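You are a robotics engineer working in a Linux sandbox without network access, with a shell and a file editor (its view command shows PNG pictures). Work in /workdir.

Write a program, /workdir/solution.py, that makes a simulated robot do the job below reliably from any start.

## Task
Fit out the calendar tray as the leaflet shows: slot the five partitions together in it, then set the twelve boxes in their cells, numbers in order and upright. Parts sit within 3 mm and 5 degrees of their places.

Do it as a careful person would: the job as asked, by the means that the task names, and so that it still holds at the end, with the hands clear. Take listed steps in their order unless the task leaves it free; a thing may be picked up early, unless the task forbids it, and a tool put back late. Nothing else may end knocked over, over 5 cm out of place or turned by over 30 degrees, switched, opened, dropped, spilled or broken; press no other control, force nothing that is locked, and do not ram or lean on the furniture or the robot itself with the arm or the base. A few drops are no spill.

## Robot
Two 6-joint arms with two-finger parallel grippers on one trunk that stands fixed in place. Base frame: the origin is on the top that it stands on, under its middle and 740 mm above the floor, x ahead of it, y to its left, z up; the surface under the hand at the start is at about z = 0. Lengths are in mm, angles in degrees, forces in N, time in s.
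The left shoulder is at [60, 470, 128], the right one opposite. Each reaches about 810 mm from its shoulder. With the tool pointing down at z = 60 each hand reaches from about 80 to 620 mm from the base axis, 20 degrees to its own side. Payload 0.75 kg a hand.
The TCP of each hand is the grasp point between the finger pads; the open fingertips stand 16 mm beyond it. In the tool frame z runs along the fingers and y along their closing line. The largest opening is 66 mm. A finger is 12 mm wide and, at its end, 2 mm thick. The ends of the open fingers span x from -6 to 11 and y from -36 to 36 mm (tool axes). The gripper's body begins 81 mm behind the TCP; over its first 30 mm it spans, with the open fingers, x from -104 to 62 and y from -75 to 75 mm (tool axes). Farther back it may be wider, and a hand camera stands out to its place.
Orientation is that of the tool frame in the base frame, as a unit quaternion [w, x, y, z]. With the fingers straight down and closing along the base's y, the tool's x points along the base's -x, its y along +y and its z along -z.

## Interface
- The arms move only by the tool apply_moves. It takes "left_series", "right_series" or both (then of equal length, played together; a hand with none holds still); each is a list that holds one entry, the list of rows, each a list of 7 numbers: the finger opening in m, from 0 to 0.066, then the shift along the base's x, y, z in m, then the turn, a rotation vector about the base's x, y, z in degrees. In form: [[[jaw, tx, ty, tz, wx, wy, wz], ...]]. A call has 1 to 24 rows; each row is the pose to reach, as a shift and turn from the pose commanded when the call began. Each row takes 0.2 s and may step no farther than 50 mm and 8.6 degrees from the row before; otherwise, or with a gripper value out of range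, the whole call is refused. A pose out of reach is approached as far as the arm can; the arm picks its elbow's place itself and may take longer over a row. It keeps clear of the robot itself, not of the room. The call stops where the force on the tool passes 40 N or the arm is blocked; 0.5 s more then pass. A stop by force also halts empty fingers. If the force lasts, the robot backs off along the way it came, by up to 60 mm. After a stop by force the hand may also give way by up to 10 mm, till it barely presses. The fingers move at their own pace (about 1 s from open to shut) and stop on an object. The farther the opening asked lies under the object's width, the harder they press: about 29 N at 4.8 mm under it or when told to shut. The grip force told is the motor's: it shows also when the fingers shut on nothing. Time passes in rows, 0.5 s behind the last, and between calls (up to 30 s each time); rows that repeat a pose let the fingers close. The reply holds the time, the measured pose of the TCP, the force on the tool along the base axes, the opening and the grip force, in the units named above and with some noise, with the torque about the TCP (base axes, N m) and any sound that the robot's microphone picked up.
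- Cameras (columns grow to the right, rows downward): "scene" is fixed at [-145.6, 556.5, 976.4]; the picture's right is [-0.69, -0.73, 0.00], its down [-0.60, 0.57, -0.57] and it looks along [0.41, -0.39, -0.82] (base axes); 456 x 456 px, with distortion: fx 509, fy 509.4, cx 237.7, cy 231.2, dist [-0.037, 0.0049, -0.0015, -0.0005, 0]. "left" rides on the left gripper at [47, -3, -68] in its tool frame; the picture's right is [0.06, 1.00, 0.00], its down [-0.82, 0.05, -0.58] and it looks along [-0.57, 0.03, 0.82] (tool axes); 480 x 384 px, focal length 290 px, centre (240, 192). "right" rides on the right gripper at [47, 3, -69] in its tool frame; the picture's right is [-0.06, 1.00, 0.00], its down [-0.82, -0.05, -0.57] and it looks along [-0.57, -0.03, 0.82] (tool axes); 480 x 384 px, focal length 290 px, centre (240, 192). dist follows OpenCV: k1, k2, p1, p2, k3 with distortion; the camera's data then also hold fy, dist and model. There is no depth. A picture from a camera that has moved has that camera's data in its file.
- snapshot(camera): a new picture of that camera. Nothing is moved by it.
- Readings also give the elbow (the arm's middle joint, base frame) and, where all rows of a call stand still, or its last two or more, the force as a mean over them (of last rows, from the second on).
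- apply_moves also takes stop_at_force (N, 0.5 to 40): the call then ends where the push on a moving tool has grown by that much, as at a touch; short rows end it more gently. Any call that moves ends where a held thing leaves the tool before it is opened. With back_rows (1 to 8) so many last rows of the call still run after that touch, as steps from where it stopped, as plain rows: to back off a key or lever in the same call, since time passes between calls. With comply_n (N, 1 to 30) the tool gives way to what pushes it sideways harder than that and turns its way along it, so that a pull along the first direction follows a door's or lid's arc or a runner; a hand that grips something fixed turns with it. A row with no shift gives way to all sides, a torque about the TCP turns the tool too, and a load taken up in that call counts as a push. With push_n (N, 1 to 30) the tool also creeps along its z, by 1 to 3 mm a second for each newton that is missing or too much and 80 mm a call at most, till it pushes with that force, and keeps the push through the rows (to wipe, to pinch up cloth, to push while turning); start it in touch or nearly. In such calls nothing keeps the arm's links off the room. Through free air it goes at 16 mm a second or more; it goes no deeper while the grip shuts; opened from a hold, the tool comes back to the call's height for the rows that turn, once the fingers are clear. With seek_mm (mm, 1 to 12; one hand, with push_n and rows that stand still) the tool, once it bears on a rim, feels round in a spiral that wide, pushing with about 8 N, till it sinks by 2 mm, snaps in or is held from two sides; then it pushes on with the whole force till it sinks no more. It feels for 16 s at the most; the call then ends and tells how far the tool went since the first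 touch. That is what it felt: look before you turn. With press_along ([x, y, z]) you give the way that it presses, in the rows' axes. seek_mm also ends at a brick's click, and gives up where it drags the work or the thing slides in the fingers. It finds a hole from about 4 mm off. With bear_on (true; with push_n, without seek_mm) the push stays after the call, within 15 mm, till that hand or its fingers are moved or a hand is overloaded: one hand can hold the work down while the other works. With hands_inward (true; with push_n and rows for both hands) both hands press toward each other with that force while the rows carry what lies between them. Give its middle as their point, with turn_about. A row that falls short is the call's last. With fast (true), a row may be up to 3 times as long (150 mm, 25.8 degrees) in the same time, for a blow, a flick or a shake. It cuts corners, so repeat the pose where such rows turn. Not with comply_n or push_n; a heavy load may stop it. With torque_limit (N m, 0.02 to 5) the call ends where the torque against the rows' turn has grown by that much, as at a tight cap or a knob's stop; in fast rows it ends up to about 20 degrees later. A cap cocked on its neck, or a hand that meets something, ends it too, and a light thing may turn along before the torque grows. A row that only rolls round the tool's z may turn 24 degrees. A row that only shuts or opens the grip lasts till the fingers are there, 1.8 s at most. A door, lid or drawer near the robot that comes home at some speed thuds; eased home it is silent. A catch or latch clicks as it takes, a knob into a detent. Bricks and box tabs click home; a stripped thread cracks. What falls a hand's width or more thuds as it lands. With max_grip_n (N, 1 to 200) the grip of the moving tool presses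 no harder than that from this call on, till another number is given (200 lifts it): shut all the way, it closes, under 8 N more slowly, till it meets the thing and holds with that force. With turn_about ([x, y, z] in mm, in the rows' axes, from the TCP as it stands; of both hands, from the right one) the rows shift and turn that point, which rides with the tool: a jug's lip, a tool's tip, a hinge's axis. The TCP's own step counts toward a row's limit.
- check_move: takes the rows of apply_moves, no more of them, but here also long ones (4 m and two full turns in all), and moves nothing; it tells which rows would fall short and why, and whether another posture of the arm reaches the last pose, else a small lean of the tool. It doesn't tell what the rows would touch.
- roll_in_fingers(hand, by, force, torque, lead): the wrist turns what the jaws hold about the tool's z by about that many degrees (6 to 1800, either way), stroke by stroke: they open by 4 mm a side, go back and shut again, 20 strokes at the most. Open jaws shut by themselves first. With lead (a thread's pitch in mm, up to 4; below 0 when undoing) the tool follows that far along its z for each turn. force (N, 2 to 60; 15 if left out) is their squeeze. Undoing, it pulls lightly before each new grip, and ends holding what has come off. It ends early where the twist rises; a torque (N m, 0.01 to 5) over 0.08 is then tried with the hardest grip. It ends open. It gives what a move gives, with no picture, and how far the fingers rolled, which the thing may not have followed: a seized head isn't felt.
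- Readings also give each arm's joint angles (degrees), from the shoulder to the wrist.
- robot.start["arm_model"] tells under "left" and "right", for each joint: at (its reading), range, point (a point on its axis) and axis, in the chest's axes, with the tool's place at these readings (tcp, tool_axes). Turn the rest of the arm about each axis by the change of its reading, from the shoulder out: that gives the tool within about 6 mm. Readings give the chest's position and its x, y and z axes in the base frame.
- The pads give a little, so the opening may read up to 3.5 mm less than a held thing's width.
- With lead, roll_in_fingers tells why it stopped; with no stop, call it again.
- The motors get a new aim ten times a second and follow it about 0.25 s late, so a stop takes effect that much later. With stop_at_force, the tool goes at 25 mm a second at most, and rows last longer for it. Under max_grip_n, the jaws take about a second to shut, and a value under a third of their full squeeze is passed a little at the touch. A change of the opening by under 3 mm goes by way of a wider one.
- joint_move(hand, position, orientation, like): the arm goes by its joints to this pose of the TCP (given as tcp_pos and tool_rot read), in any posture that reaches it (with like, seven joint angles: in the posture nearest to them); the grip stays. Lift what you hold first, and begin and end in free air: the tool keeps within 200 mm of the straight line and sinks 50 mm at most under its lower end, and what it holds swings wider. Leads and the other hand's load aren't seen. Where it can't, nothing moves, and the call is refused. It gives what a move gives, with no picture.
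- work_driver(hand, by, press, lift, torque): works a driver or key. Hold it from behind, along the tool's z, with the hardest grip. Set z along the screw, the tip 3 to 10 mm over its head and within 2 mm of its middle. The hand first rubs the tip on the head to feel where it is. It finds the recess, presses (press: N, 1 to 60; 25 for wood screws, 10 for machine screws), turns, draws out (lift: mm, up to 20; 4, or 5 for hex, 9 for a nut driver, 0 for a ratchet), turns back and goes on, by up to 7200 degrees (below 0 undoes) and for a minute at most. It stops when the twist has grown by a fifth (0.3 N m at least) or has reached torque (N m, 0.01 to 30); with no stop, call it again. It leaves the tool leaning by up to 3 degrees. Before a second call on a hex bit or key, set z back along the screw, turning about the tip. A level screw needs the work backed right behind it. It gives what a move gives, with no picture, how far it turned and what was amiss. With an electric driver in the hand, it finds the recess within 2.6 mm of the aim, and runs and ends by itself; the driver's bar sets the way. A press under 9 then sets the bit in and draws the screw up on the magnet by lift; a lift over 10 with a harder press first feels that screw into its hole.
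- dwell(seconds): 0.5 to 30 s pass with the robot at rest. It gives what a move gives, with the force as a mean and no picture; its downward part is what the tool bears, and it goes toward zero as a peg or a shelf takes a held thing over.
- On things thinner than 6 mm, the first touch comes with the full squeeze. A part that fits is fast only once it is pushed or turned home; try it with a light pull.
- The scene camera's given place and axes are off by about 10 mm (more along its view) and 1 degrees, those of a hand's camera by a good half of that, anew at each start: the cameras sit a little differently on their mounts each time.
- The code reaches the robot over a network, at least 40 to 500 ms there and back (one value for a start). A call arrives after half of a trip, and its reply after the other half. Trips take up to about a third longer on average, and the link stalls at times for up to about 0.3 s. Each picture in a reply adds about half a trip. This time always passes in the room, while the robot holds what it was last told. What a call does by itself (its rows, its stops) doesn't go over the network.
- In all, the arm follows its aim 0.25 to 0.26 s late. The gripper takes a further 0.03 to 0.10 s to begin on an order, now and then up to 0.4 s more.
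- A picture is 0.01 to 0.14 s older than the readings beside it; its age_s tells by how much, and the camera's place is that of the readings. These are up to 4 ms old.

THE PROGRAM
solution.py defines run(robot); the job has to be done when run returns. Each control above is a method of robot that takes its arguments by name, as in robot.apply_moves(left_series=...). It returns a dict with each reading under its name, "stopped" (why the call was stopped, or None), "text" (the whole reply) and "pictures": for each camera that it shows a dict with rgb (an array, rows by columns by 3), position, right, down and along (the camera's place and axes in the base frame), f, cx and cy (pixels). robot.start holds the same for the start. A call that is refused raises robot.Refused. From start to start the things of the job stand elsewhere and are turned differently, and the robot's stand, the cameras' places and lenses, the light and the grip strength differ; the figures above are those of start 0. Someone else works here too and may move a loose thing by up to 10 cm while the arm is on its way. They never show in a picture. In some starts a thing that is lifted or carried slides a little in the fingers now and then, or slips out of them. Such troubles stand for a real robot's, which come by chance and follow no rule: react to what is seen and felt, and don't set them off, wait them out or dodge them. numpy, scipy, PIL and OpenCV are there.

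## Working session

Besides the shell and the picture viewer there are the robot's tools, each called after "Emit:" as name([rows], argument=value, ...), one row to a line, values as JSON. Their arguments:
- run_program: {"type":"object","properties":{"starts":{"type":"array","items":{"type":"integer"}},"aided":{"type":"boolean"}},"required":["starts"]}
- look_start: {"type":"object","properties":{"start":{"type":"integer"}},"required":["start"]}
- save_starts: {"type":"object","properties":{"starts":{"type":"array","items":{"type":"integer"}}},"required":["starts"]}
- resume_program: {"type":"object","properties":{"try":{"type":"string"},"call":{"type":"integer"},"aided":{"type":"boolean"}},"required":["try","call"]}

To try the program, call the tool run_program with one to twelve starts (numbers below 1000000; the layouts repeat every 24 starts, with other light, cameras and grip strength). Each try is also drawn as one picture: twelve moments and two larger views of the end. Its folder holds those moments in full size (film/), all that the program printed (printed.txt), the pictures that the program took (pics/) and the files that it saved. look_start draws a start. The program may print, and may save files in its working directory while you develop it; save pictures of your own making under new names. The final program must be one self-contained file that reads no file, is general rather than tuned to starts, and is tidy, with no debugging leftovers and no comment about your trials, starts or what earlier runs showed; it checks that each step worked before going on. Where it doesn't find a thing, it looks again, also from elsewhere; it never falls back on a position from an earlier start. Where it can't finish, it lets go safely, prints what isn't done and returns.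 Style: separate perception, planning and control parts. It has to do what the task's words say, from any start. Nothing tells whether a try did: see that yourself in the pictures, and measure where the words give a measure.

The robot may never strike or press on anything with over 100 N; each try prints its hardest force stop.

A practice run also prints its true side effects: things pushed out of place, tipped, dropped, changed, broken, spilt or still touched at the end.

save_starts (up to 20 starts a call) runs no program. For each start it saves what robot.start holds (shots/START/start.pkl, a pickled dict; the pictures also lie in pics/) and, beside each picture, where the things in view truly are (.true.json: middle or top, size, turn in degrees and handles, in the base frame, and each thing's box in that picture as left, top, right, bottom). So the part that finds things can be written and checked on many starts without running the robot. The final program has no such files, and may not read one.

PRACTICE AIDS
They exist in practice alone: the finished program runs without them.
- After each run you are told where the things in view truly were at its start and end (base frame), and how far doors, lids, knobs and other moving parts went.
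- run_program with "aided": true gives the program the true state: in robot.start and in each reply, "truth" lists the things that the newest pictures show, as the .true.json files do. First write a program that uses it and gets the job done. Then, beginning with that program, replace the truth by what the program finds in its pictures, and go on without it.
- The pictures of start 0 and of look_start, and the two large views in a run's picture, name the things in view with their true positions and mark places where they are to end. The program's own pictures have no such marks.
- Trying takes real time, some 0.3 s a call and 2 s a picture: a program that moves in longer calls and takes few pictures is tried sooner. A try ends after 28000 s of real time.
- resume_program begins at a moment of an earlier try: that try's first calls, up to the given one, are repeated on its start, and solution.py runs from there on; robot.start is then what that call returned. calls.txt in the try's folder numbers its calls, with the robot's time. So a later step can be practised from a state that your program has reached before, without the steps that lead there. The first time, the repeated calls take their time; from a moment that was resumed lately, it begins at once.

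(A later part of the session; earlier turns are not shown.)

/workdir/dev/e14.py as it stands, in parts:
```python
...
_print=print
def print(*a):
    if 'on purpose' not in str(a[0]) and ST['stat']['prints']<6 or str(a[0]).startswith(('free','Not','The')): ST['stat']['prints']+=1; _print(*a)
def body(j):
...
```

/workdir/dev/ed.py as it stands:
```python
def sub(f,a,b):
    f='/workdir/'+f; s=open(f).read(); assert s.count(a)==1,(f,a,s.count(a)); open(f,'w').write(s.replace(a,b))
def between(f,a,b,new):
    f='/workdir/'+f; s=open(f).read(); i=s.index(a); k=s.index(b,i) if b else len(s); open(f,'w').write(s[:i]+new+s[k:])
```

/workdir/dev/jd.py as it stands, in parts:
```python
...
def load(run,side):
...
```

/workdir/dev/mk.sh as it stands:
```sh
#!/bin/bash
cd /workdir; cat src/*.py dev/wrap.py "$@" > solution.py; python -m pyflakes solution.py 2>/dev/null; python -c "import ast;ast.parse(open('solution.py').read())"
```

Emit:
run_program(starts=[200,201,202,203], aided=true)

```text
start 200: the program crashed; ended at 5 s after 2 calls; force stops 0; side effects: none; picture: runs/028_start200/film.png
truly, at the start (base frame, mm): long partition middle [478.0, 289.0, 21.0], turned -93.0 degrees; long partition middle [514.0, 287.0, 21.0], turned -93.0 degrees; short partition middle [420.0, -283.0, 21.0], turned -94.0 degrees; short partition middle [456.0, -285.0, 21.0], turned -94.0 degrees; short partition middle [492.0, -288.0, 21.0], turned -94.0 degrees; number one box middle [469.0, -67.0, 26.0], turned -19.0 degrees; number two box middle [210.0, 282.0, 26.0], turned -35.0 degrees; number three box middle [281.0, -458.0, 26.0], turned 16.0 degrees; number four box middle [323.0, -292.0, 26.0], turned 51.0 degrees; number five box middle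 [157.0, -2.0, 26.0], turned -1.0 degrees; number six box middle [406.0, -470.0, 26.0], turned -107.0 degrees; number seven box middle [89.0, 105.0, 26.0], turned -19.0 degrees; number eight box middle [470.0, 52.0, 26.0], turned 86.0 degrees; number nine box middle [186.0, -205.0, 26.0], turned -106.0 degrees; number ten box middle [384.0, 436.0, 26.0], turned -33.0 degrees; number eleven box middle [630.0, -287.0, 26.0], turned -167.0 degrees
truly, at the end (base frame, mm): long partition middle [478.0, 289.0, 21.0], turned -93.0 degrees; long partition middle [514.0, 287.0, 21.0], turned -93.0 degrees; short partition middle [420.0, -283.0, 21.0], turned -94.0 degrees; short partition middle [456.0, -285.0, 21.0], turned -94.0 degrees; short partition middle [492.0, -288.0, 21.0], turned -94.0 degrees; number one box middle [469.0, -67.0, 26.0], turned -19.0 degrees; number two box middle [210.0, 282.0, 26.0], turned -35.0 degrees; number three box middle [281.0, -458.0, 26.0], turned 16.0 degrees; number four box middle [323.0, -292.0, 26.0], turned 51.0 degrees; number five box middle [157.0, -2.0, 26.0], turned -1.0 degrees; number six box middle [406.0, -470.0, 26.0], turned -107.0 degrees; number seven box middle [89.0, 105.0, 26.0], turned -19.0 degrees; number eight box middle [470.0, 52.0, 26.0], turned 86.0 degrees; number nine box middle [186.0, -205.0, 26.0], turned -106.0 degrees; number ten box middle [384.0, 436.0, 26.0], turned -33.0 degrees; number eleven box middle [630.0, -287.0, 26.0], turned -167.0 degrees
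ish
    if self.attempt("withdrawing", self.rest, *self.arms):
       ~~~~~~~~~~~~^^^^^^^^^^^^^^^^^^^^^^^^^^^^^^^^^^^^^^
  File "solution.py", line 2082, in attempt
    step(*arguments)
    ~~~~^^^^^^^^^^^^
  File "solution.py", line 1765, in rest
    self.go(arm, arm.posed(*REST))
    ~~~~~~~^^^^^^^^^^^^^^^^^^^^^^^
  File "solution.py", line 1757, in go
    self.driver.travel({arm: route})
    ~~~~~~~~~~~~~~~~~~^^^^^^^^^^^^^^
  File "solution.py", line 1673, in travel
    self._play({arm: [self._reading_for(arm, hand) for hand in route] for arm, route in routes.items()})
    ~~~~~~~~~~^^^^^^^^^^^^^^^^^^^^^^^^^^^^^^^^^^^^^^^^^^^^^^^^^^^^^^^^^^^^^^^^^^^^^^^^^^^^^^^^^^^^^^^^^^
  File "solution.py", line 2193, in <lambda>
    old=getattr(cls,name); setattr(cls,name,lambda s,*a,**k: f(old,s,*a,**k))
                                                             ~^^^^^^^^^^^^^^
  File "solution.py", line 2199, in _
    for a in paths: say(f'   [{N()}] {a.side[0]} at',a.read[:3,3],'miss',difference(a.meant,a.read),'F',np.round(s.robot.last[a.side+'_force']).astype(int),a.opening,*(['rel',step_between(ST['t'],s.world.hand(a)@inverse(a.grip))] if a.load and ST.get('t') is not None else []))
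                    ~~~^^^^^^^^^^^^^^^^^^^^^^^^^^^^^^^^^^^^^^^^^^^^^^^^^^^^^^^^^^^^^^^^^^^^^^^^^^^^^^^^^^^^^^^^^^^^^^^^^^^^^^^^^^^^^^^^^^^^^^^^^^^^^^^^^^^^^^^^^^^^^^^^^^^^^^^^^^^^^^^^^^^^^^^^^^^^^^^^^^^^^^^^^^^^^^^^^^^^^^^^^^^^^^^^^^^^^^^^^^^^^^^^^^^^^^^^^^^^^^^^^^^^^^^^^^^^^^
  File "solution.py", line 2126, in say
    def say(*a): print(*a,file=LOG,flush=True)
                 ~~~~~^^^^^^^^^^^^^^^^^^^^^^^^
TypeError: print() got an unexpected keyword argument 'file'

During handling of the above exception, another exception occurred:

Traceback (most recent call last):
  File "solution.py", line 2314, in run
    def run(robot): dev_run(robot,body)
                    ~~~~~~~^^^^^^^^^^^^
  File "solution.py", line 2261, in dev_run
    except BaseException: say(traceback.format_exc()); print(traceback.format_exc()[-400:])
                          ~~~^^^^^^^^^^^^^^^^^^^^^^^^
  File "solution.py", line 2126, in say
    def say(*a): print(*a,file=LOG,flush=True)
                 ~~~~~^^^^^^^^^^^^^^^^^^^^^^^^
TypeError: print() got an unexpected keyword argument 'file'

start 201: the program crashed; ended at 6 s after 2 calls; force stops 0; side effects: none; picture: runs/028_start201/film.png
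truly, at the start (base frame, mm): long partition middle [438.0, 385.0, 21.0], turned -84.0 degrees; long partition middle [474.0, 388.0, 21.0], turned -84.0 degrees; short partition middle [372.0, -236.0, 21.0], turned -110.0 degrees; short partition middle [406.0, -248.0, 21.0], turned -110.0 degrees; short partition middle [440.0, -260.0, 21.0], turned -110.0 degrees; number one box middle [483.0, 23.0, 26.0], turned 105.0 degrees; number two box middle [314.0, 346.0, 26.0], turned -177.0 degrees; number three box middle [515.0, -374.0, 26.0], turned -176.0 degrees; number four box middle [162.0, -121.0, 26.0], turned 115.0 degrees; number five box middle [192.0, 562.0, 26.0], turned 83.0 degrees; number six box middle [160.0, -317.0, 26.0], turned 24.0 degrees; number seven box middle [251.0, 479.0, 26.0], turned -104.0 degrees; number eight box middle [179.0, 215.0, 26.0], turned -159.0 degrees; number nine box middle [431.0, -416.0, 26.0], turned 51.0 degrees; number ten box middle [361.0, 247.0, 26.0], turned -63.0 degrees; number eleven box middle [237.0, -442.0, 26.0], turned 103.0 degrees
truly, at the end (base frame, mm): long partition middle [438.0, 385.0, 21.0], turned -84.0 degrees; long partition middle [474.0, 388.0, 21.0], turned -84.0 degrees; short partition middle [372.0, -236.0, 21.0], turned -110.0 degrees; short partition middle [406.0, -248.0, 21.0], turned -110.0 degrees; short partition middle [440.0, -260.0, 21.0], turned -110.0 degrees; number one box middle [483.0, 23.0, 26.0], turned 105.0 degrees; number two box middle [314.0, 346.0, 26.0], turned -177.0 degrees; number three box middle [515.0, -374.0, 26.0], turned -176.0 degrees; number four box middle [162.0, -121.0, 26.0], turned 115.0 degrees; number five box middle [192.0, 562.0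, 26.0], turned 83.0 degrees; number six box middle [160.0, -317.0, 26.0], turned 24.0 degrees; number seven box middle [251.0, 479.0, 26.0], turned -104.0 degrees; number eight box middle [179.0, 215.0, 26.0], turned -159.0 degrees; number nine box middle [431.0, -416.0, 26.0], turned 51.0 degrees; number ten box middle [361.0, 247.0, 26.0], turned -63.0 degrees; number eleven box middle [237.0, -442.0, 26.0], turned 103.0 degrees
ish
    if self.attempt("withdrawing", self.rest, *self.arms):
       ~~~~~~~~~~~~^^^^^^^^^^^^^^^^^^^^^^^^^^^^^^^^^^^^^^
  File "solution.py", line 2082, in attempt
    step(*arguments)
    ~~~~^^^^^^^^^^^^
  File "solution.py", line 1765, in rest
    self.go(arm, arm.posed(*REST))
    ~~~~~~~^^^^^^^^^^^^^^^^^^^^^^^
  File "solution.py", line 1757, in go
    self.driver.travel({arm: route})
    ~~~~~~~~~~~~~~~~~~^^^^^^^^^^^^^^
  File "solution.py", line 1673, in travel
    self._play({arm: [self._reading_for(arm, hand) for hand in route] for arm, route in routes.items()})
    ~~~~~~~~~~^^^^^^^^^^^^^^^^^^^^^^^^^^^^^^^^^^^^^^^^^^^^^^^^^^^^^^^^^^^^^^^^^^^^^^^^^^^^^^^^^^^^^^^^^^
  File "solution.py", line 2193, in <lambda>
    old=getattr(cls,name); setattr(cls,name,lambda s,*a,**k: f(old,s,*a,**k))
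                                                             ~^^^^^^^^^^^^^^
  File "solution.py", line 2199, in _
    for a in paths: say(f'   [{N()}] {a.side[0]} at',a.read[:3,3],'miss',difference(a.meant,a.read),'F',np.round(s.robot.last[a.side+'_force']).astype(int),a.opening,*(['rel',step_between(ST['t'],s.world.hand(a)@inverse(a.grip))] if a.load and ST.get('t') is not None else []))
                    ~~~^^^^^^^^^^^^^^^^^^^^^^^^^^^^^^^^^^^^^^^^^^^^^^^^^^^^^^^^^^^^^^^^^^^^^^^^^^^^^^^^^^^^^^^^^^^^^^^^^^^^^^^^^^^^^^^^^^^^^^^^^^^^^^^^^^^^^^^^^^^^^^^^^^^^^^^^^^^^^^^^^^^^^^^^^^^^^^^^^^^^^^^^^^^^^^^^^^^^^^^^^^^^^^^^^^^^^^^^^^^^^^^^^^^^^^^^^^^^^^^^^^^^^^^^^^^^^^
  File "solution.py", line 2126, in say
    def say(*a): print(*a,file=LOG,flush=True)
                 ~~~~~^^^^^^^^^^^^^^^^^^^^^^^^
TypeError: print() got an unexpected keyword argument 'file'

During handling of the above exception, another exception occurred:

Traceback (most recent call last):
  File "solution.py", line 2314, in run
    def run(robot): dev_run(robot,body)
                    ~~~~~~~^^^^^^^^^^^^
  File "solution.py", line 2261, in dev_run
    except BaseException: say(traceback.format_exc()); print(traceback.format_exc()[-400:])
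                          ~~~^^^^^^^^^^^^^^^^^^^^^^^^
  File "solution.py", line 2126, in say
    def say(*a): print(*a,file=LOG,flush=True)
                 ~~~~~^^^^^^^^^^^^^^^^^^^^^^^^
TypeError: print() got an unexpected keyword argument 'file'

start 202: the program crashed; ended at 6 s after 2 calls; force stops 0; side effects: none; picture: runs/028_start202/film.png
truly, at the start (base frame, mm): long partition middle [458.0, 244.0, 21.0], turned -102.0 degrees; long partition middle [493.0, 237.0, 21.0], turned -102.0 degrees; short partition middle [427.0, -367.0, 21.0], turned -89.0 degrees; short partition middle [463.0, -366.0, 21.0], turned -89.0 degrees; short partition middle [499.0, -366.0, 21.0], turned -89.0 degrees; number one box middle [136.0, -211.0, 26.0], turned 28.0 degrees; number three box middle [176.0, -375.0, 26.0], turned 162.0 degrees; number four box middle [202.0, -511.0, 26.0], turned -118.0 degrees; number five box middle [341.0, 152.0, 26.0], turned -155.0 degrees; number six box middle [287.0, -582.0, 26.0], turned -135.0 degrees; number seven box middle [351.0, 344.0, 26.0], turned -17.0 degrees; number eight box middle [163.0, -38.0, 26.0], turned -10.0 degrees; number nine box middle [445.0, -504.0, 26.0], turned 100.0 degrees; number ten box middle [259.0, 309.0, 26.0], turned 91.0 degrees; number eleven box middle [487.0, -586.0, 26.0], turned 68.0 degrees; number twelve box middle [207.0, 435.0, 26.0], turned 38.0 degrees
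truly, at the end (base frame, mm): long partition middle [458.0, 244.0, 21.0], turned -102.0 degrees; long partition middle [493.0, 237.0, 21.0], turned -102.0 degrees; short partition middle [427.0, -367.0, 21.0], turned -89.0 degrees; short partition middle [463.0, -366.0, 21.0], turned -89.0 degrees; short partition middle [499.0, -366.0, 21.0], turned -89.0 degrees; number one box middle [136.0, -211.0, 26.0], turned 28.0 degrees; number two box middle [231.0, 152.0, 26.0], turned 61.0 degrees; number three box middle [176.0, -375.0, 26.0], turned 162.0 degrees; number four box middle [202.0, -511.0, 26.0], turned -118.0 degrees; number five box middle [341.0, 152.0, 26.0], turned -155.0 degrees; number six box middle [287.0, -582.0, 26.0], turned -135.0 degrees; number seven box middle [351.0, 344.0, 26.0], turned -17.0 degrees; number eight box middle [163.0, -38.0, 26.0], turned -10.0 degrees; number nine box middle [445.0, -504.0, 26.0], turned 100.0 degrees; number ten box middle [259.0, 309.0, 26.0], turned 91.0 degrees; number eleven box middle [487.0, -586.0, 26.0], turned 68.0 degrees
ish
    if self.attempt("withdrawing", self.rest, *self.arms):
       ~~~~~~~~~~~~^^^^^^^^^^^^^^^^^^^^^^^^^^^^^^^^^^^^^^
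  File "solution.py", line 2082, in attempt
    step(*arguments)
    ~~~~^^^^^^^^^^^^
  File "solution.py", line 1765, in rest
    self.go(arm, arm.posed(*REST))
    ~~~~~~~^^^^^^^^^^^^^^^^^^^^^^^
  File "solution.py", line 1757, in go
    self.driver.travel({arm: route})
    ~~~~~~~~~~~~~~~~~~^^^^^^^^^^^^^^
  File "solution.py", line 1673, in travel
    self._play({arm: [self._reading_for(arm, hand) for hand in route] for arm, route in routes.items()})
    ~~~~~~~~~~^^^^^^^^^^^^^^^^^^^^^^^^^^^^^^^^^^^^^^^^^^^^^^^^^^^^^^^^^^^^^^^^^^^^^^^^^^^^^^^^^^^^^^^^^^
  File "solution.py", line 2193, in <lambda>
    old=getattr(cls,name); setattr(cls,name,lambda s,*a,**k: f(old,s,*a,**k))
                                                             ~^^^^^^^^^^^^^^
  File "solution.py", line 2199, in _
    for a in paths: say(f'   [{N()}] {a.side[0]} at',a.read[:3,3],'miss',difference(a.meant,a.read),'F',np.round(s.robot.last[a.side+'_force']).astype(int),a.opening,*(['rel',step_between(ST['t'],s.world.hand(a)@inverse(a.grip))] if a.load and ST.get('t') is not None else []))
                    ~~~^^^^^^^^^^^^^^^^^^^^^^^^^^^^^^^^^^^^^^^^^^^^^^^^^^^^^^^^^^^^^^^^^^^^^^^^^^^^^^^^^^^^^^^^^^^^^^^^^^^^^^^^^^^^^^^^^^^^^^^^^^^^^^^^^^^^^^^^^^^^^^^^^^^^^^^^^^^^^^^^^^^^^^^^^^^^^^^^^^^^^^^^^^^^^^^^^^^^^^^^^^^^^^^^^^^^^^^^^^^^^^^^^^^^^^^^^^^^^^^^^^^^^^^^^^^^^^
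  File "solution.py", line 2126, in say
    def say(*a): print(*a,file=LOG,flush=True)
                 ~~~~~^^^^^^^^^^^^^^^^^^^^^^^^
TypeError: print() got an unexpected keyword argument 'file'

During handling of the above exception, another exception occurred:

Traceback (most recent call last):
  File "solution.py", line 2314, in run
    def run(robot): dev_run(robot,body)
                    ~~~~~~~^^^^^^^^^^^^
  File "solution.py", line 2261, in dev_run
    except BaseException: say(traceback.format_exc()); print(traceback.format_exc()[-400:])
                          ~~~^^^^^^^^^^^^^^^^^^^^^^^^
  File "solution.py", line 2126, in say
    def say(*a): print(*a,file=LOG,flush=True)
                 ~~~~~^^^^^^^^^^^^^^^^^^^^^^^^
TypeError: print() got an unexpected keyword argument 'file'

start 203: the program crashed; ended at 5 s after 2 calls; force stops 0; side effects: none; picture: runs/028_start203/film.png
truly, at the start (base frame, mm): long partition middle [466.0, 241.0, 21.0], turned -90.0 degrees; long partition middle [502.0, 241.0, 21.0], turned -90.0 degrees; short partition middle [358.0, -346.0, 21.0], turned -64.0 degrees; short partition middle [391.0, -330.0, 21.0], turned -64.0 degrees; short partition middle [423.0, -315.0, 21.0], turned -64.0 degrees; number one box middle [211.0, -415.0, 26.0], turned -52.0 degrees; number two box middle [228.0, 414.0, 26.0], turned -47.0 degrees; number three box middle [487.0, -510.0, 26.0], turned -89.0 degrees; number four box middle [463.0, -159.0, 26.0], turned -174.0 degrees; number five box middle [334.0, 138.0, 26.0], turned 85.0 degrees; number six box middle [172.0, -327.0, 26.0], turned 87.0 degrees; number seven box middle [473.0, -28.0, 26.0], turned -157.0 degrees; number eight box middle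 [351.0, 231.0, 26.0], turned -101.0 degrees; number nine box middle [133.0, -40.0, 26.0], turned -102.0 degrees; number ten box middle [255.0, 234.0, 26.0], turned -32.0 degrees; number eleven box middle [409.0, -511.0, 26.0], turned 88.0 degrees
truly, at the end (base frame, mm): long partition middle [466.0, 241.0, 21.0], turned -90.0 degrees; long partition middle [502.0, 241.0, 21.0], turned -90.0 degrees; short partition middle [358.0, -346.0, 21.0], turned -64.0 degrees; short partition middle [391.0, -330.0, 21.0], turned -64.0 degrees; short partition middle [423.0, -315.0, 21.0], turned -64.0 degrees; number one box middle [211.0, -415.0, 26.0], turned -52.0 degrees; number two box middle [228.0, 414.0, 26.0], turned -47.0 degrees; number three box middle [487.0, -510.0, 26.0], turned -89.0 degrees; number four box middle [463.0, -159.0, 26.0], turned -174.0 degrees; number five box middle [334.0, 138.0, 26.0], turned 85.0 degrees; number six box middle [172.0, -327.0, 26.0], turned 87.0 degrees; number seven box middle [473.0, -28.0, 26.0], turned -157.0 degrees; number eight box middle [351.0, 231.0, 26.0], turned -101.0 degrees; number nine box middle [133.0, -40.0, 26.0], turned -102.0 degrees; number ten box middle [255.0, 234.0, 26.0], turned -32.0 degrees; number eleven box middle [409.0, -511.0, 26.0], turned 88.0 degrees
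ish
    if self.attempt("withdrawing", self.rest, *self.arms):
       ~~~~~~~~~~~~^^^^^^^^^^^^^^^^^^^^^^^^^^^^^^^^^^^^^^
  File "solution.py", line 2082, in attempt
    step(*arguments)
    ~~~~^^^^^^^^^^^^
  File "solution.py", line 1765, in rest
    self.go(arm, arm.posed(*REST))
    ~~~~~~~^^^^^^^^^^^^^^^^^^^^^^^
  File "solution.py", line 1757, in go
    self.driver.travel({arm: route})
    ~~~~~~~~~~~~~~~~~~^^^^^^^^^^^^^^
  File "solution.py", line 1673, in travel
    self._play({arm: [self._reading_for(arm, hand) for hand in route] for arm, route in routes.items()})
    ~~~~~~~~~~^^^^^^^^^^^^^^^^^^^^^^^^^^^^^^^^^^^^^^^^^^^^^^^^^^^^^^^^^^^^^^^^^^^^^^^^^^^^^^^^^^^^^^^^^^
  File "solution.py", line 2193, in <lambda>
    old=getattr(cls,name); setattr(cls,name,lambda s,*a,**k: f(old,s,*a,**k))
                                                             ~^^^^^^^^^^^^^^
  File "solution.py", line 2199, in _
    for a in paths: say(f'   [{N()}] {a.side[0]} at',a.read[:3,3],'miss',difference(a.meant,a.read),'F',np.round(s.robot.last[a.side+'_force']).astype(int),a.opening,*(['rel',step_between(ST['t'],s.world.hand(a)@inverse(a.grip))] if a.load and ST.get('t') is not None else []))
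                    ~~~^^^^^^^^^^^^^^^^^^^^^^^^^^^^^^^^^^^^^^^^^^^^^^^^^^^^^^^^^^^^^^^^^^^^^^^^^^^^^^^^^^^^^^^^^^^^^^^^^^^^^^^^^^^^^^^^^^^^^^^^^^^^^^^^^^^^^^^^^^^^^^^^^^^^^^^^^^^^^^^^^^^^^^^^^^^^^^^^^^^^^^^^^^^^^^^^^^^^^^^^^^^^^^^^^^^^^^^^^^^^^^^^^^^^^^^^^^^^^^^^^^^^^^^^^^^^^^
  File "solution.py", line 2126, in say
    def say(*a): print(*a,file=LOG,flush=True)
                 ~~~~~^^^^^^^^^^^^^^^^^^^^^^^^
TypeError: print() got an unexpected keyword argument 'file'

During handling of the above exception, another exception occurred:

Traceback (most recent call last):
  File "solution.py", line 2314, in run
    def run(robot): dev_run(robot,body)
                    ~~~~~~~^^^^^^^^^^^^
  File "solution.py", line 2261, in dev_run
    except BaseException: say(traceback.format_exc()); print(traceback.format_exc()[-400:])
                          ~~~^^^^^^^^^^^^^^^^^^^^^^^^
  File "solution.py", line 2126, in say
    def say(*a): print(*a,file=LOG,flush=True)
                 ~~~~~^^^^^^^^^^^^^^^^^^^^^^^^
TypeError: print() got an unexpected keyword argument 'file'
```

```bash
cd /workdir; python - <<'E'
exec(open('dev/ed.py').read())
sub('dev/e14.py',"""def print(*a):
    if 'on purpose'""","""def print(*a,**k):
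    if k: return _print(*a,**k)
    if 'on purpose'""")
E
cat > dev/smoke.py <<'E'
# replays the survey of an earlier run through solution.py
import pickle,os,runpy,sys
class Done(BaseException): pass
class Fake:
    class Refused(Exception): pass
    def __init__(s,run,n): s.L=pickle.load(open(f'/workdir/runs/{run}/log.pkl','rb'))[:n]; s.i=1; s.start=s.L[0][2]
    def __getattr__(s,name):
        def call(**kw):
            if s.i>=len(s.L) or s.L[s.i][0]!=name: sys.stdout.write(f'smoke: got to call {s.i}\n'); sys.stdout.flush(); os._exit(0)
            s.i+=1; return s.L[s.i-1][2]
        return call
os.makedirs('/tmp/smoke',exist_ok=True); os.chdir('/tmp/smoke')
runpy.run_path('/workdir/solution.py')['run'](Fake('022_start101',int(sys.argv[1]) if len(sys.argv)>1 else 110))
E
dev/mk.sh dev/hooks.py dev/e14.py; time python dev/smoke.py
```

```text
Traceback (most recent call last):
  File "/workdir/dev/smoke.py", line 13, in <module>
    runpy.run_path('/workdir/solution.py')['run'](Fake('022_start101',int(sys.argv[1]) if len(sys.argv)>1 else 110))
    ~~~~~~~~~~~~~~^^^^^^^^^^^^^^^^^^^^^^^^
  File "/workdir/solution.py", line 2289, in <module>
    START=int(os.getcwd().split('start')[1].split('_')[0]); RNG=np.random.default_rng(START); DROPPED=set()
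              ~~~~~~~~~~~~~~~~~~~~~~~~~~^^^
IndexError: list index out of range

real	0m0.671s
user	0m0.581s
sys	0m0.084s
```

```bash
cd /workdir; sed -i 's#/tmp/smoke#/tmp/smoke_start101#g' dev/smoke.py; time python dev/smoke.py; tail -3 /tmp/smoke_start101/dev.txt | cut -c1-150
```

```text
smoke: got to call 110
   [107] l at [347.3  73.6  36.3] miss [ 0.4   0.3   0.2  -0.17  0.32 -0.02] F [-2  0 -1] 18.8
   [108] l at [347.3  72.4  48.8] miss [ 0.11 -1.13  2.5  -0.29 -0.01  0.34] F [ 0  0 -4] 18.8
   [109] l at [347.5  72.9  74.5] miss [ 0.57 -0.48  2.19 -0.3  -0.33  0.51] F [ 0  0 -4] 18.8
real	0m15.611s
user	0m21.333s
sys	0m0.405s
```

Emit:
run_program(starts=[200,201,202,203], aided=true)

```text
start 200: the program ran to its end; ended at 2861 s after 1295 calls; force stops 0; side effects: none; picture: runs/029_start200/film.png
truly, at the start (base frame, mm): long partition middle [478.0, 289.0, 21.0], turned -93.0 degrees; long partition middle [514.0, 287.0, 21.0], turned -93.0 degrees; short partition middle [420.0, -283.0, 21.0], turned -94.0 degrees; short partition middle [456.0, -285.0, 21.0], turned -94.0 degrees; short partition middle [492.0, -288.0, 21.0], turned -94.0 degrees; number one box middle [469.0, -67.0, 26.0], turned -19.0 degrees; number two box middle [210.0, 282.0, 26.0], turned -35.0 degrees; number three box middle [281.0, -458.0, 26.0], turned 16.0 degrees; number four box middle [323.0, -292.0, 26.0], turned 51.0 degrees; number five box middle [157.0, -2.0, 26.0], turned -1.0 degrees; number six box middle [406.0, -470.0, 26.0], turned -107.0 degrees; number seven box middle [89.0, 105.0, 26.0], turned -19.0 degrees; number eight box middle [470.0, 52.0, 26.0], turned 86.0 degrees; number nine box middle [186.0, -205.0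, 26.0], turned -106.0 degrees; number ten box middle [384.0, 436.0, 26.0], turned -33.0 degrees; number eleven box middle [630.0, -287.0, 26.0], turned -167.0 degrees
truly, at the end (base frame, mm): long partition middle [301.0, -30.0, 26.0], turned 90.0 degrees; long partition middle [348.0, -30.0, 26.0], turned 90.0 degrees; short partition middle [324.0, 29.0, 26.0], turned 180.0 degrees; short partition middle [324.0, -30.0, 26.0], turned -180.0 degrees; short partition middle [324.0, -89.0, 26.0], turned -180.0 degrees; number one box middle [375.0, 53.0, 36.0], turned -90.0 degrees; number two box middle [374.0, 0.0, 36.0], turned -90.0 degrees; number three box middle [375.0, -58.0, 36.0], turned -90.0 degrees; number four box middle [375.0, -113.0, 36.0], turned -90.0 degrees; number five box middle [204.0, -92.0, 22.0], turned -40.0 degrees; number six box middle [324.0, 0.0, 36.0], turned -90.0 degrees; number seven box middle [325.0, -59.0, 36.0], turned -90.0 degrees; number eight box middle [325.0, -113.0, 36.0], turned -90.0 degrees; number nine box middle [275.0, 53.0, 36.0], turned -90.0 degrees; number ten box middle [274.0, 0.0, 36.0], turned -90.0 degrees; number eleven box middle [275.0, -60.0, 36.0], turned -90.0 degrees
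box 1: it isn't where it was
box 5: it isn't where it was
box 5: it isn't in the fingers
box 6: no box 6 is to be seen
box 8: it isn't where it was
Not done: box 5.
free 1 calls 1295 cpu 219 {'B0+': 11, 'P0+': 5, 'drops': 5, 'insp9': 2, 'notthere': 1, 'prints': 6, 'search': 19}

start 201: the program ran to its end; ended at 2031 s after 853 calls; force stops 0; side effects: none; picture: runs/029_start201/film.png
truly, at the start (base frame, mm): long partition middle [438.0, 385.0, 21.0], turned -84.0 degrees; long partition middle [474.0, 388.0, 21.0], turned -84.0 degrees; short partition middle [372.0, -236.0, 21.0], turned -110.0 degrees; short partition middle [406.0, -248.0, 21.0], turned -110.0 degrees; short partition middle [440.0, -260.0, 21.0], turned -110.0 degrees; number one box middle [483.0, 23.0, 26.0], turned 105.0 degrees; number two box middle [314.0, 346.0, 26.0], turned -177.0 degrees; number three box middle [515.0, -374.0, 26.0], turned -176.0 degrees; number four box middle [162.0, -121.0, 26.0], turned 115.0 degrees; number five box middle [192.0, 562.0, 26.0], turned 83.0 degrees; number six box middle [160.0, -317.0, 26.0], turned 24.0 degrees; number seven box middle [251.0, 479.0, 26.0], turned -104.0 degrees; number eight box middle [179.0, 215.0, 26.0], turned -159.0 degrees; number nine box middle [431.0, -416.0, 26.0], turned 51.0 degrees; number ten box middle [361.0, 247.0, 26.0], turned -63.0 degrees; number eleven box middle [237.0, -442.0, 26.0], turned 103.0 degrees
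truly, at the end (base frame, mm): long partition middle [347.0, 70.0, 26.0], turned 90.0 degrees; long partition middle [300.0, 70.0, 26.0], turned 90.0 degrees; short partition middle [324.0, 128.0, 26.0], turned 180.0 degrees; short partition middle [324.0, 70.0, 26.0], turned -180.0 degrees; short partition middle [324.0, 10.0, 26.0], turned -180.0 degrees; number one box middle [374.0, 153.0, 36.0], turned -90.0 degrees; number two box middle [260.0, 244.0, 24.0], turned -23.0 degrees; number three box middle [375.0, 40.0, 36.0], turned -90.0 degrees; number four box middle [375.0, -13.0, 36.0], turned -90.0 degrees; number five box middle [324.0, 153.0, 36.0], turned -90.0 degrees; number six box middle [324.0, 99.0, 36.0], turned -90.0 degrees; number seven box middle [323.0, 40.0, 36.0], turned -90.0 degrees; number eight box middle [324.0, -14.0, 36.0], turned -90.0 degrees; number nine box middle [275.0, 153.0, 36.0], turned -90.0 degrees; number ten box middle [274.0, 99.0, 36.0], turned -90.0 degrees; number eleven box middle [273.0, 40.0, 36.0], turned -90.0 degrees
box 2: it isn't in the fingers
box 2: it isn't in the fingers
box 6: it isn't in the fingers
box 6: it isn't in the fingers
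box 10: the move was stopped: stopped in row 6 (left hand): the held thing left the tool; the commanded pose is now the measured one
Not done: box 2, box 6.
free 2 calls 853 cpu 103 {'B0+': 10, 'P0+': 7, 'drops': 5, 'insp5': 1, 'insp6': 1, 'prints': 6, 'search': 8}

start 202: the program ran to its end; ended at 2932 s after 1154 calls; force stops 0; side effects: none; picture: runs/029_start202/film.png
truly, at the start (base frame, mm): long partition middle [458.0, 244.0, 21.0], turned -102.0 degrees; long partition middle [493.0, 237.0, 21.0], turned -102.0 degrees; short partition middle [427.0, -367.0, 21.0], turned -89.0 degrees; short partition middle [463.0, -366.0, 21.0], turned -89.0 degrees; short partition middle [499.0, -366.0, 21.0], turned -89.0 degrees; number one box middle [136.0, -211.0, 26.0], turned 28.0 degrees; number three box middle [176.0, -375.0, 26.0], turned 162.0 degrees; number four box middle [202.0, -511.0, 26.0], turned -118.0 degrees; number five box middle [341.0, 152.0, 26.0], turned -155.0 degrees; number six box middle [287.0, -582.0, 26.0], turned -135.0 degrees; number seven box middle [351.0, 344.0, 26.0], turned -17.0 degrees; number eight box middle [163.0, -38.0, 26.0], turned -10.0 degrees; number nine box middle [445.0, -504.0, 26.0], turned 100.0 degrees; number ten box middle [259.0, 309.0, 26.0], turned 91.0 degrees; number eleven box middle [487.0, -586.0, 26.0], turned 68.0 degrees; number twelve box middle [207.0, 435.0, 26.0], turned 38.0 degrees
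truly, at the end (base frame, mm): long partition middle [348.0, -79.0, 26.0], turned 90.0 degrees; long partition middle [301.0, -79.0, 26.0], turned 90.0 degrees; short partition middle [324.0, -20.0, 26.0], turned 180.0 degrees; short partition middle [324.0, -79.0, 26.0], turned 180.0 degrees; short partition middle [324.0, -138.0, 26.0], turned 180.0 degrees; number one box middle [374.0, 4.0, 36.0], turned -91.0 degrees; number two box middle [374.0, -50.0, 36.0], turned -90.0 degrees; number three box middle [374.0, -108.0, 36.0], turned -90.0 degrees; number four box middle [375.0, -162.0, 36.0], turned -90.0 degrees; number five box middle [325.0, 4.0, 36.0], turned -90.0 degrees; number six box middle [325.0, -50.0, 36.0], turned -90.0 degrees; number seven box middle [323.0, -109.0, 36.0], turned -90.0 degrees; number eight box middle [325.0, -163.0, 36.0], turned -90.0 degrees; number nine box middle [275.0, 4.0, 36.0], turned -90.0 degrees; number ten box middle [275.0, -49.0, 36.0], turned -90.0 degrees; number eleven box middle [273.0, -109.0, 36.0], turned -90.0 degrees
long partition: it won't go in
box 11: it isn't where it was
The tray is fitted out.
free 0 calls 1154 cpu 145 {'B0+': 11, 'B0-': 1, 'B1+': 1, 'P0+': 5, 'P0-': 1, 'P1-': 1, 'P2-': 1, 'drops': 5, 'insp5': 1, 'insp6': 1, 'otherkind': 1, 'prints': 3, 'search': 14}

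start 203: the program ran to its end; ended at 2022 s after 981 calls; force stops 0; side effects: calendar three broken; picture: runs/029_start203/film.png
truly, at the start (base frame, mm): long partition middle [466.0, 241.0, 21.0], turned -90.0 degrees; long partition middle [502.0, 241.0, 21.0], turned -90.0 degrees; short partition middle [358.0, -346.0, 21.0], turned -64.0 degrees; short partition middle [391.0, -330.0, 21.0], turned -64.0 degrees; short partition middle [423.0, -315.0, 21.0], turned -64.0 degrees; number one box middle [211.0, -415.0, 26.0], turned -52.0 degrees; number two box middle [228.0, 414.0, 26.0], turned -47.0 degrees; number three box middle [487.0, -510.0, 26.0], turned -89.0 degrees; number four box middle [463.0, -159.0, 26.0], turned -174.0 degrees; number five box middle [334.0, 138.0, 26.0], turned 85.0 degrees; number six box middle [172.0, -327.0, 26.0], turned 87.0 degrees; number seven box middle [473.0, -28.0, 26.0], turned -157.0 degrees; number eight box middle [351.0, 231.0, 26.0], turned -101.0 degrees; number nine box middle [133.0, -40.0, 26.0], turned -102.0 degrees; number ten box middle [255.0, 234.0, 26.0], turned -32.0 degrees; number eleven box middle [409.0, -511.0, 26.0], turned 88.0 degrees
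truly, at the end (base frame, mm): long partition middle [301.0, -81.0, 26.0], turned 90.0 degrees; long partition middle [348.0, -81.0, 26.0], turned 90.0 degrees; short partition middle [324.0, -139.0, 26.0], turned 180.0 degrees; short partition middle [324.0, -81.0, 26.0], turned 180.0 degrees; short partition middle [324.0, -22.0, 26.0], turned 180.0 degrees; number one box middle [374.0, 3.0, 36.0], turned -90.0 degrees; number two box middle [374.0, -51.0, 36.0], turned -90.0 degrees; number three box middle [191.0, -105.0, 26.0], turned 146.0 degrees; number four box middle [374.0, -163.0, 36.0], turned -90.0 degrees; number five box middle [323.0, 2.0, 36.0], turned -90.0 degrees; number six box middle [325.0, -51.0, 36.0], turned -90.0 degrees; number seven box middle [325.0, -110.0, 36.0], turned -90.0 degrees; number eight box middle [325.0, -164.0, 36.0], turned -90.0 degrees; number nine box middle [274.0, 2.0, 36.0], turned -90.0 degrees; number ten box middle [275.0, -51.0, 36.0], turned -90.0 degrees; number eleven box middle [274.0, -110.0, 36.0], turned -90.0 degrees
box 3: it isn't in the fingers
box 3: it isn't in the fingers
box 4: it isn't where it was
Not done: box 3.
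free 1 calls 981 cpu 133 {'B0+': 11, 'P0+': 5, 'drops': 5, 'insp7': 1, 'insp8': 1, 'notthere': 1, 'prints': 4, 'search': 11}
```

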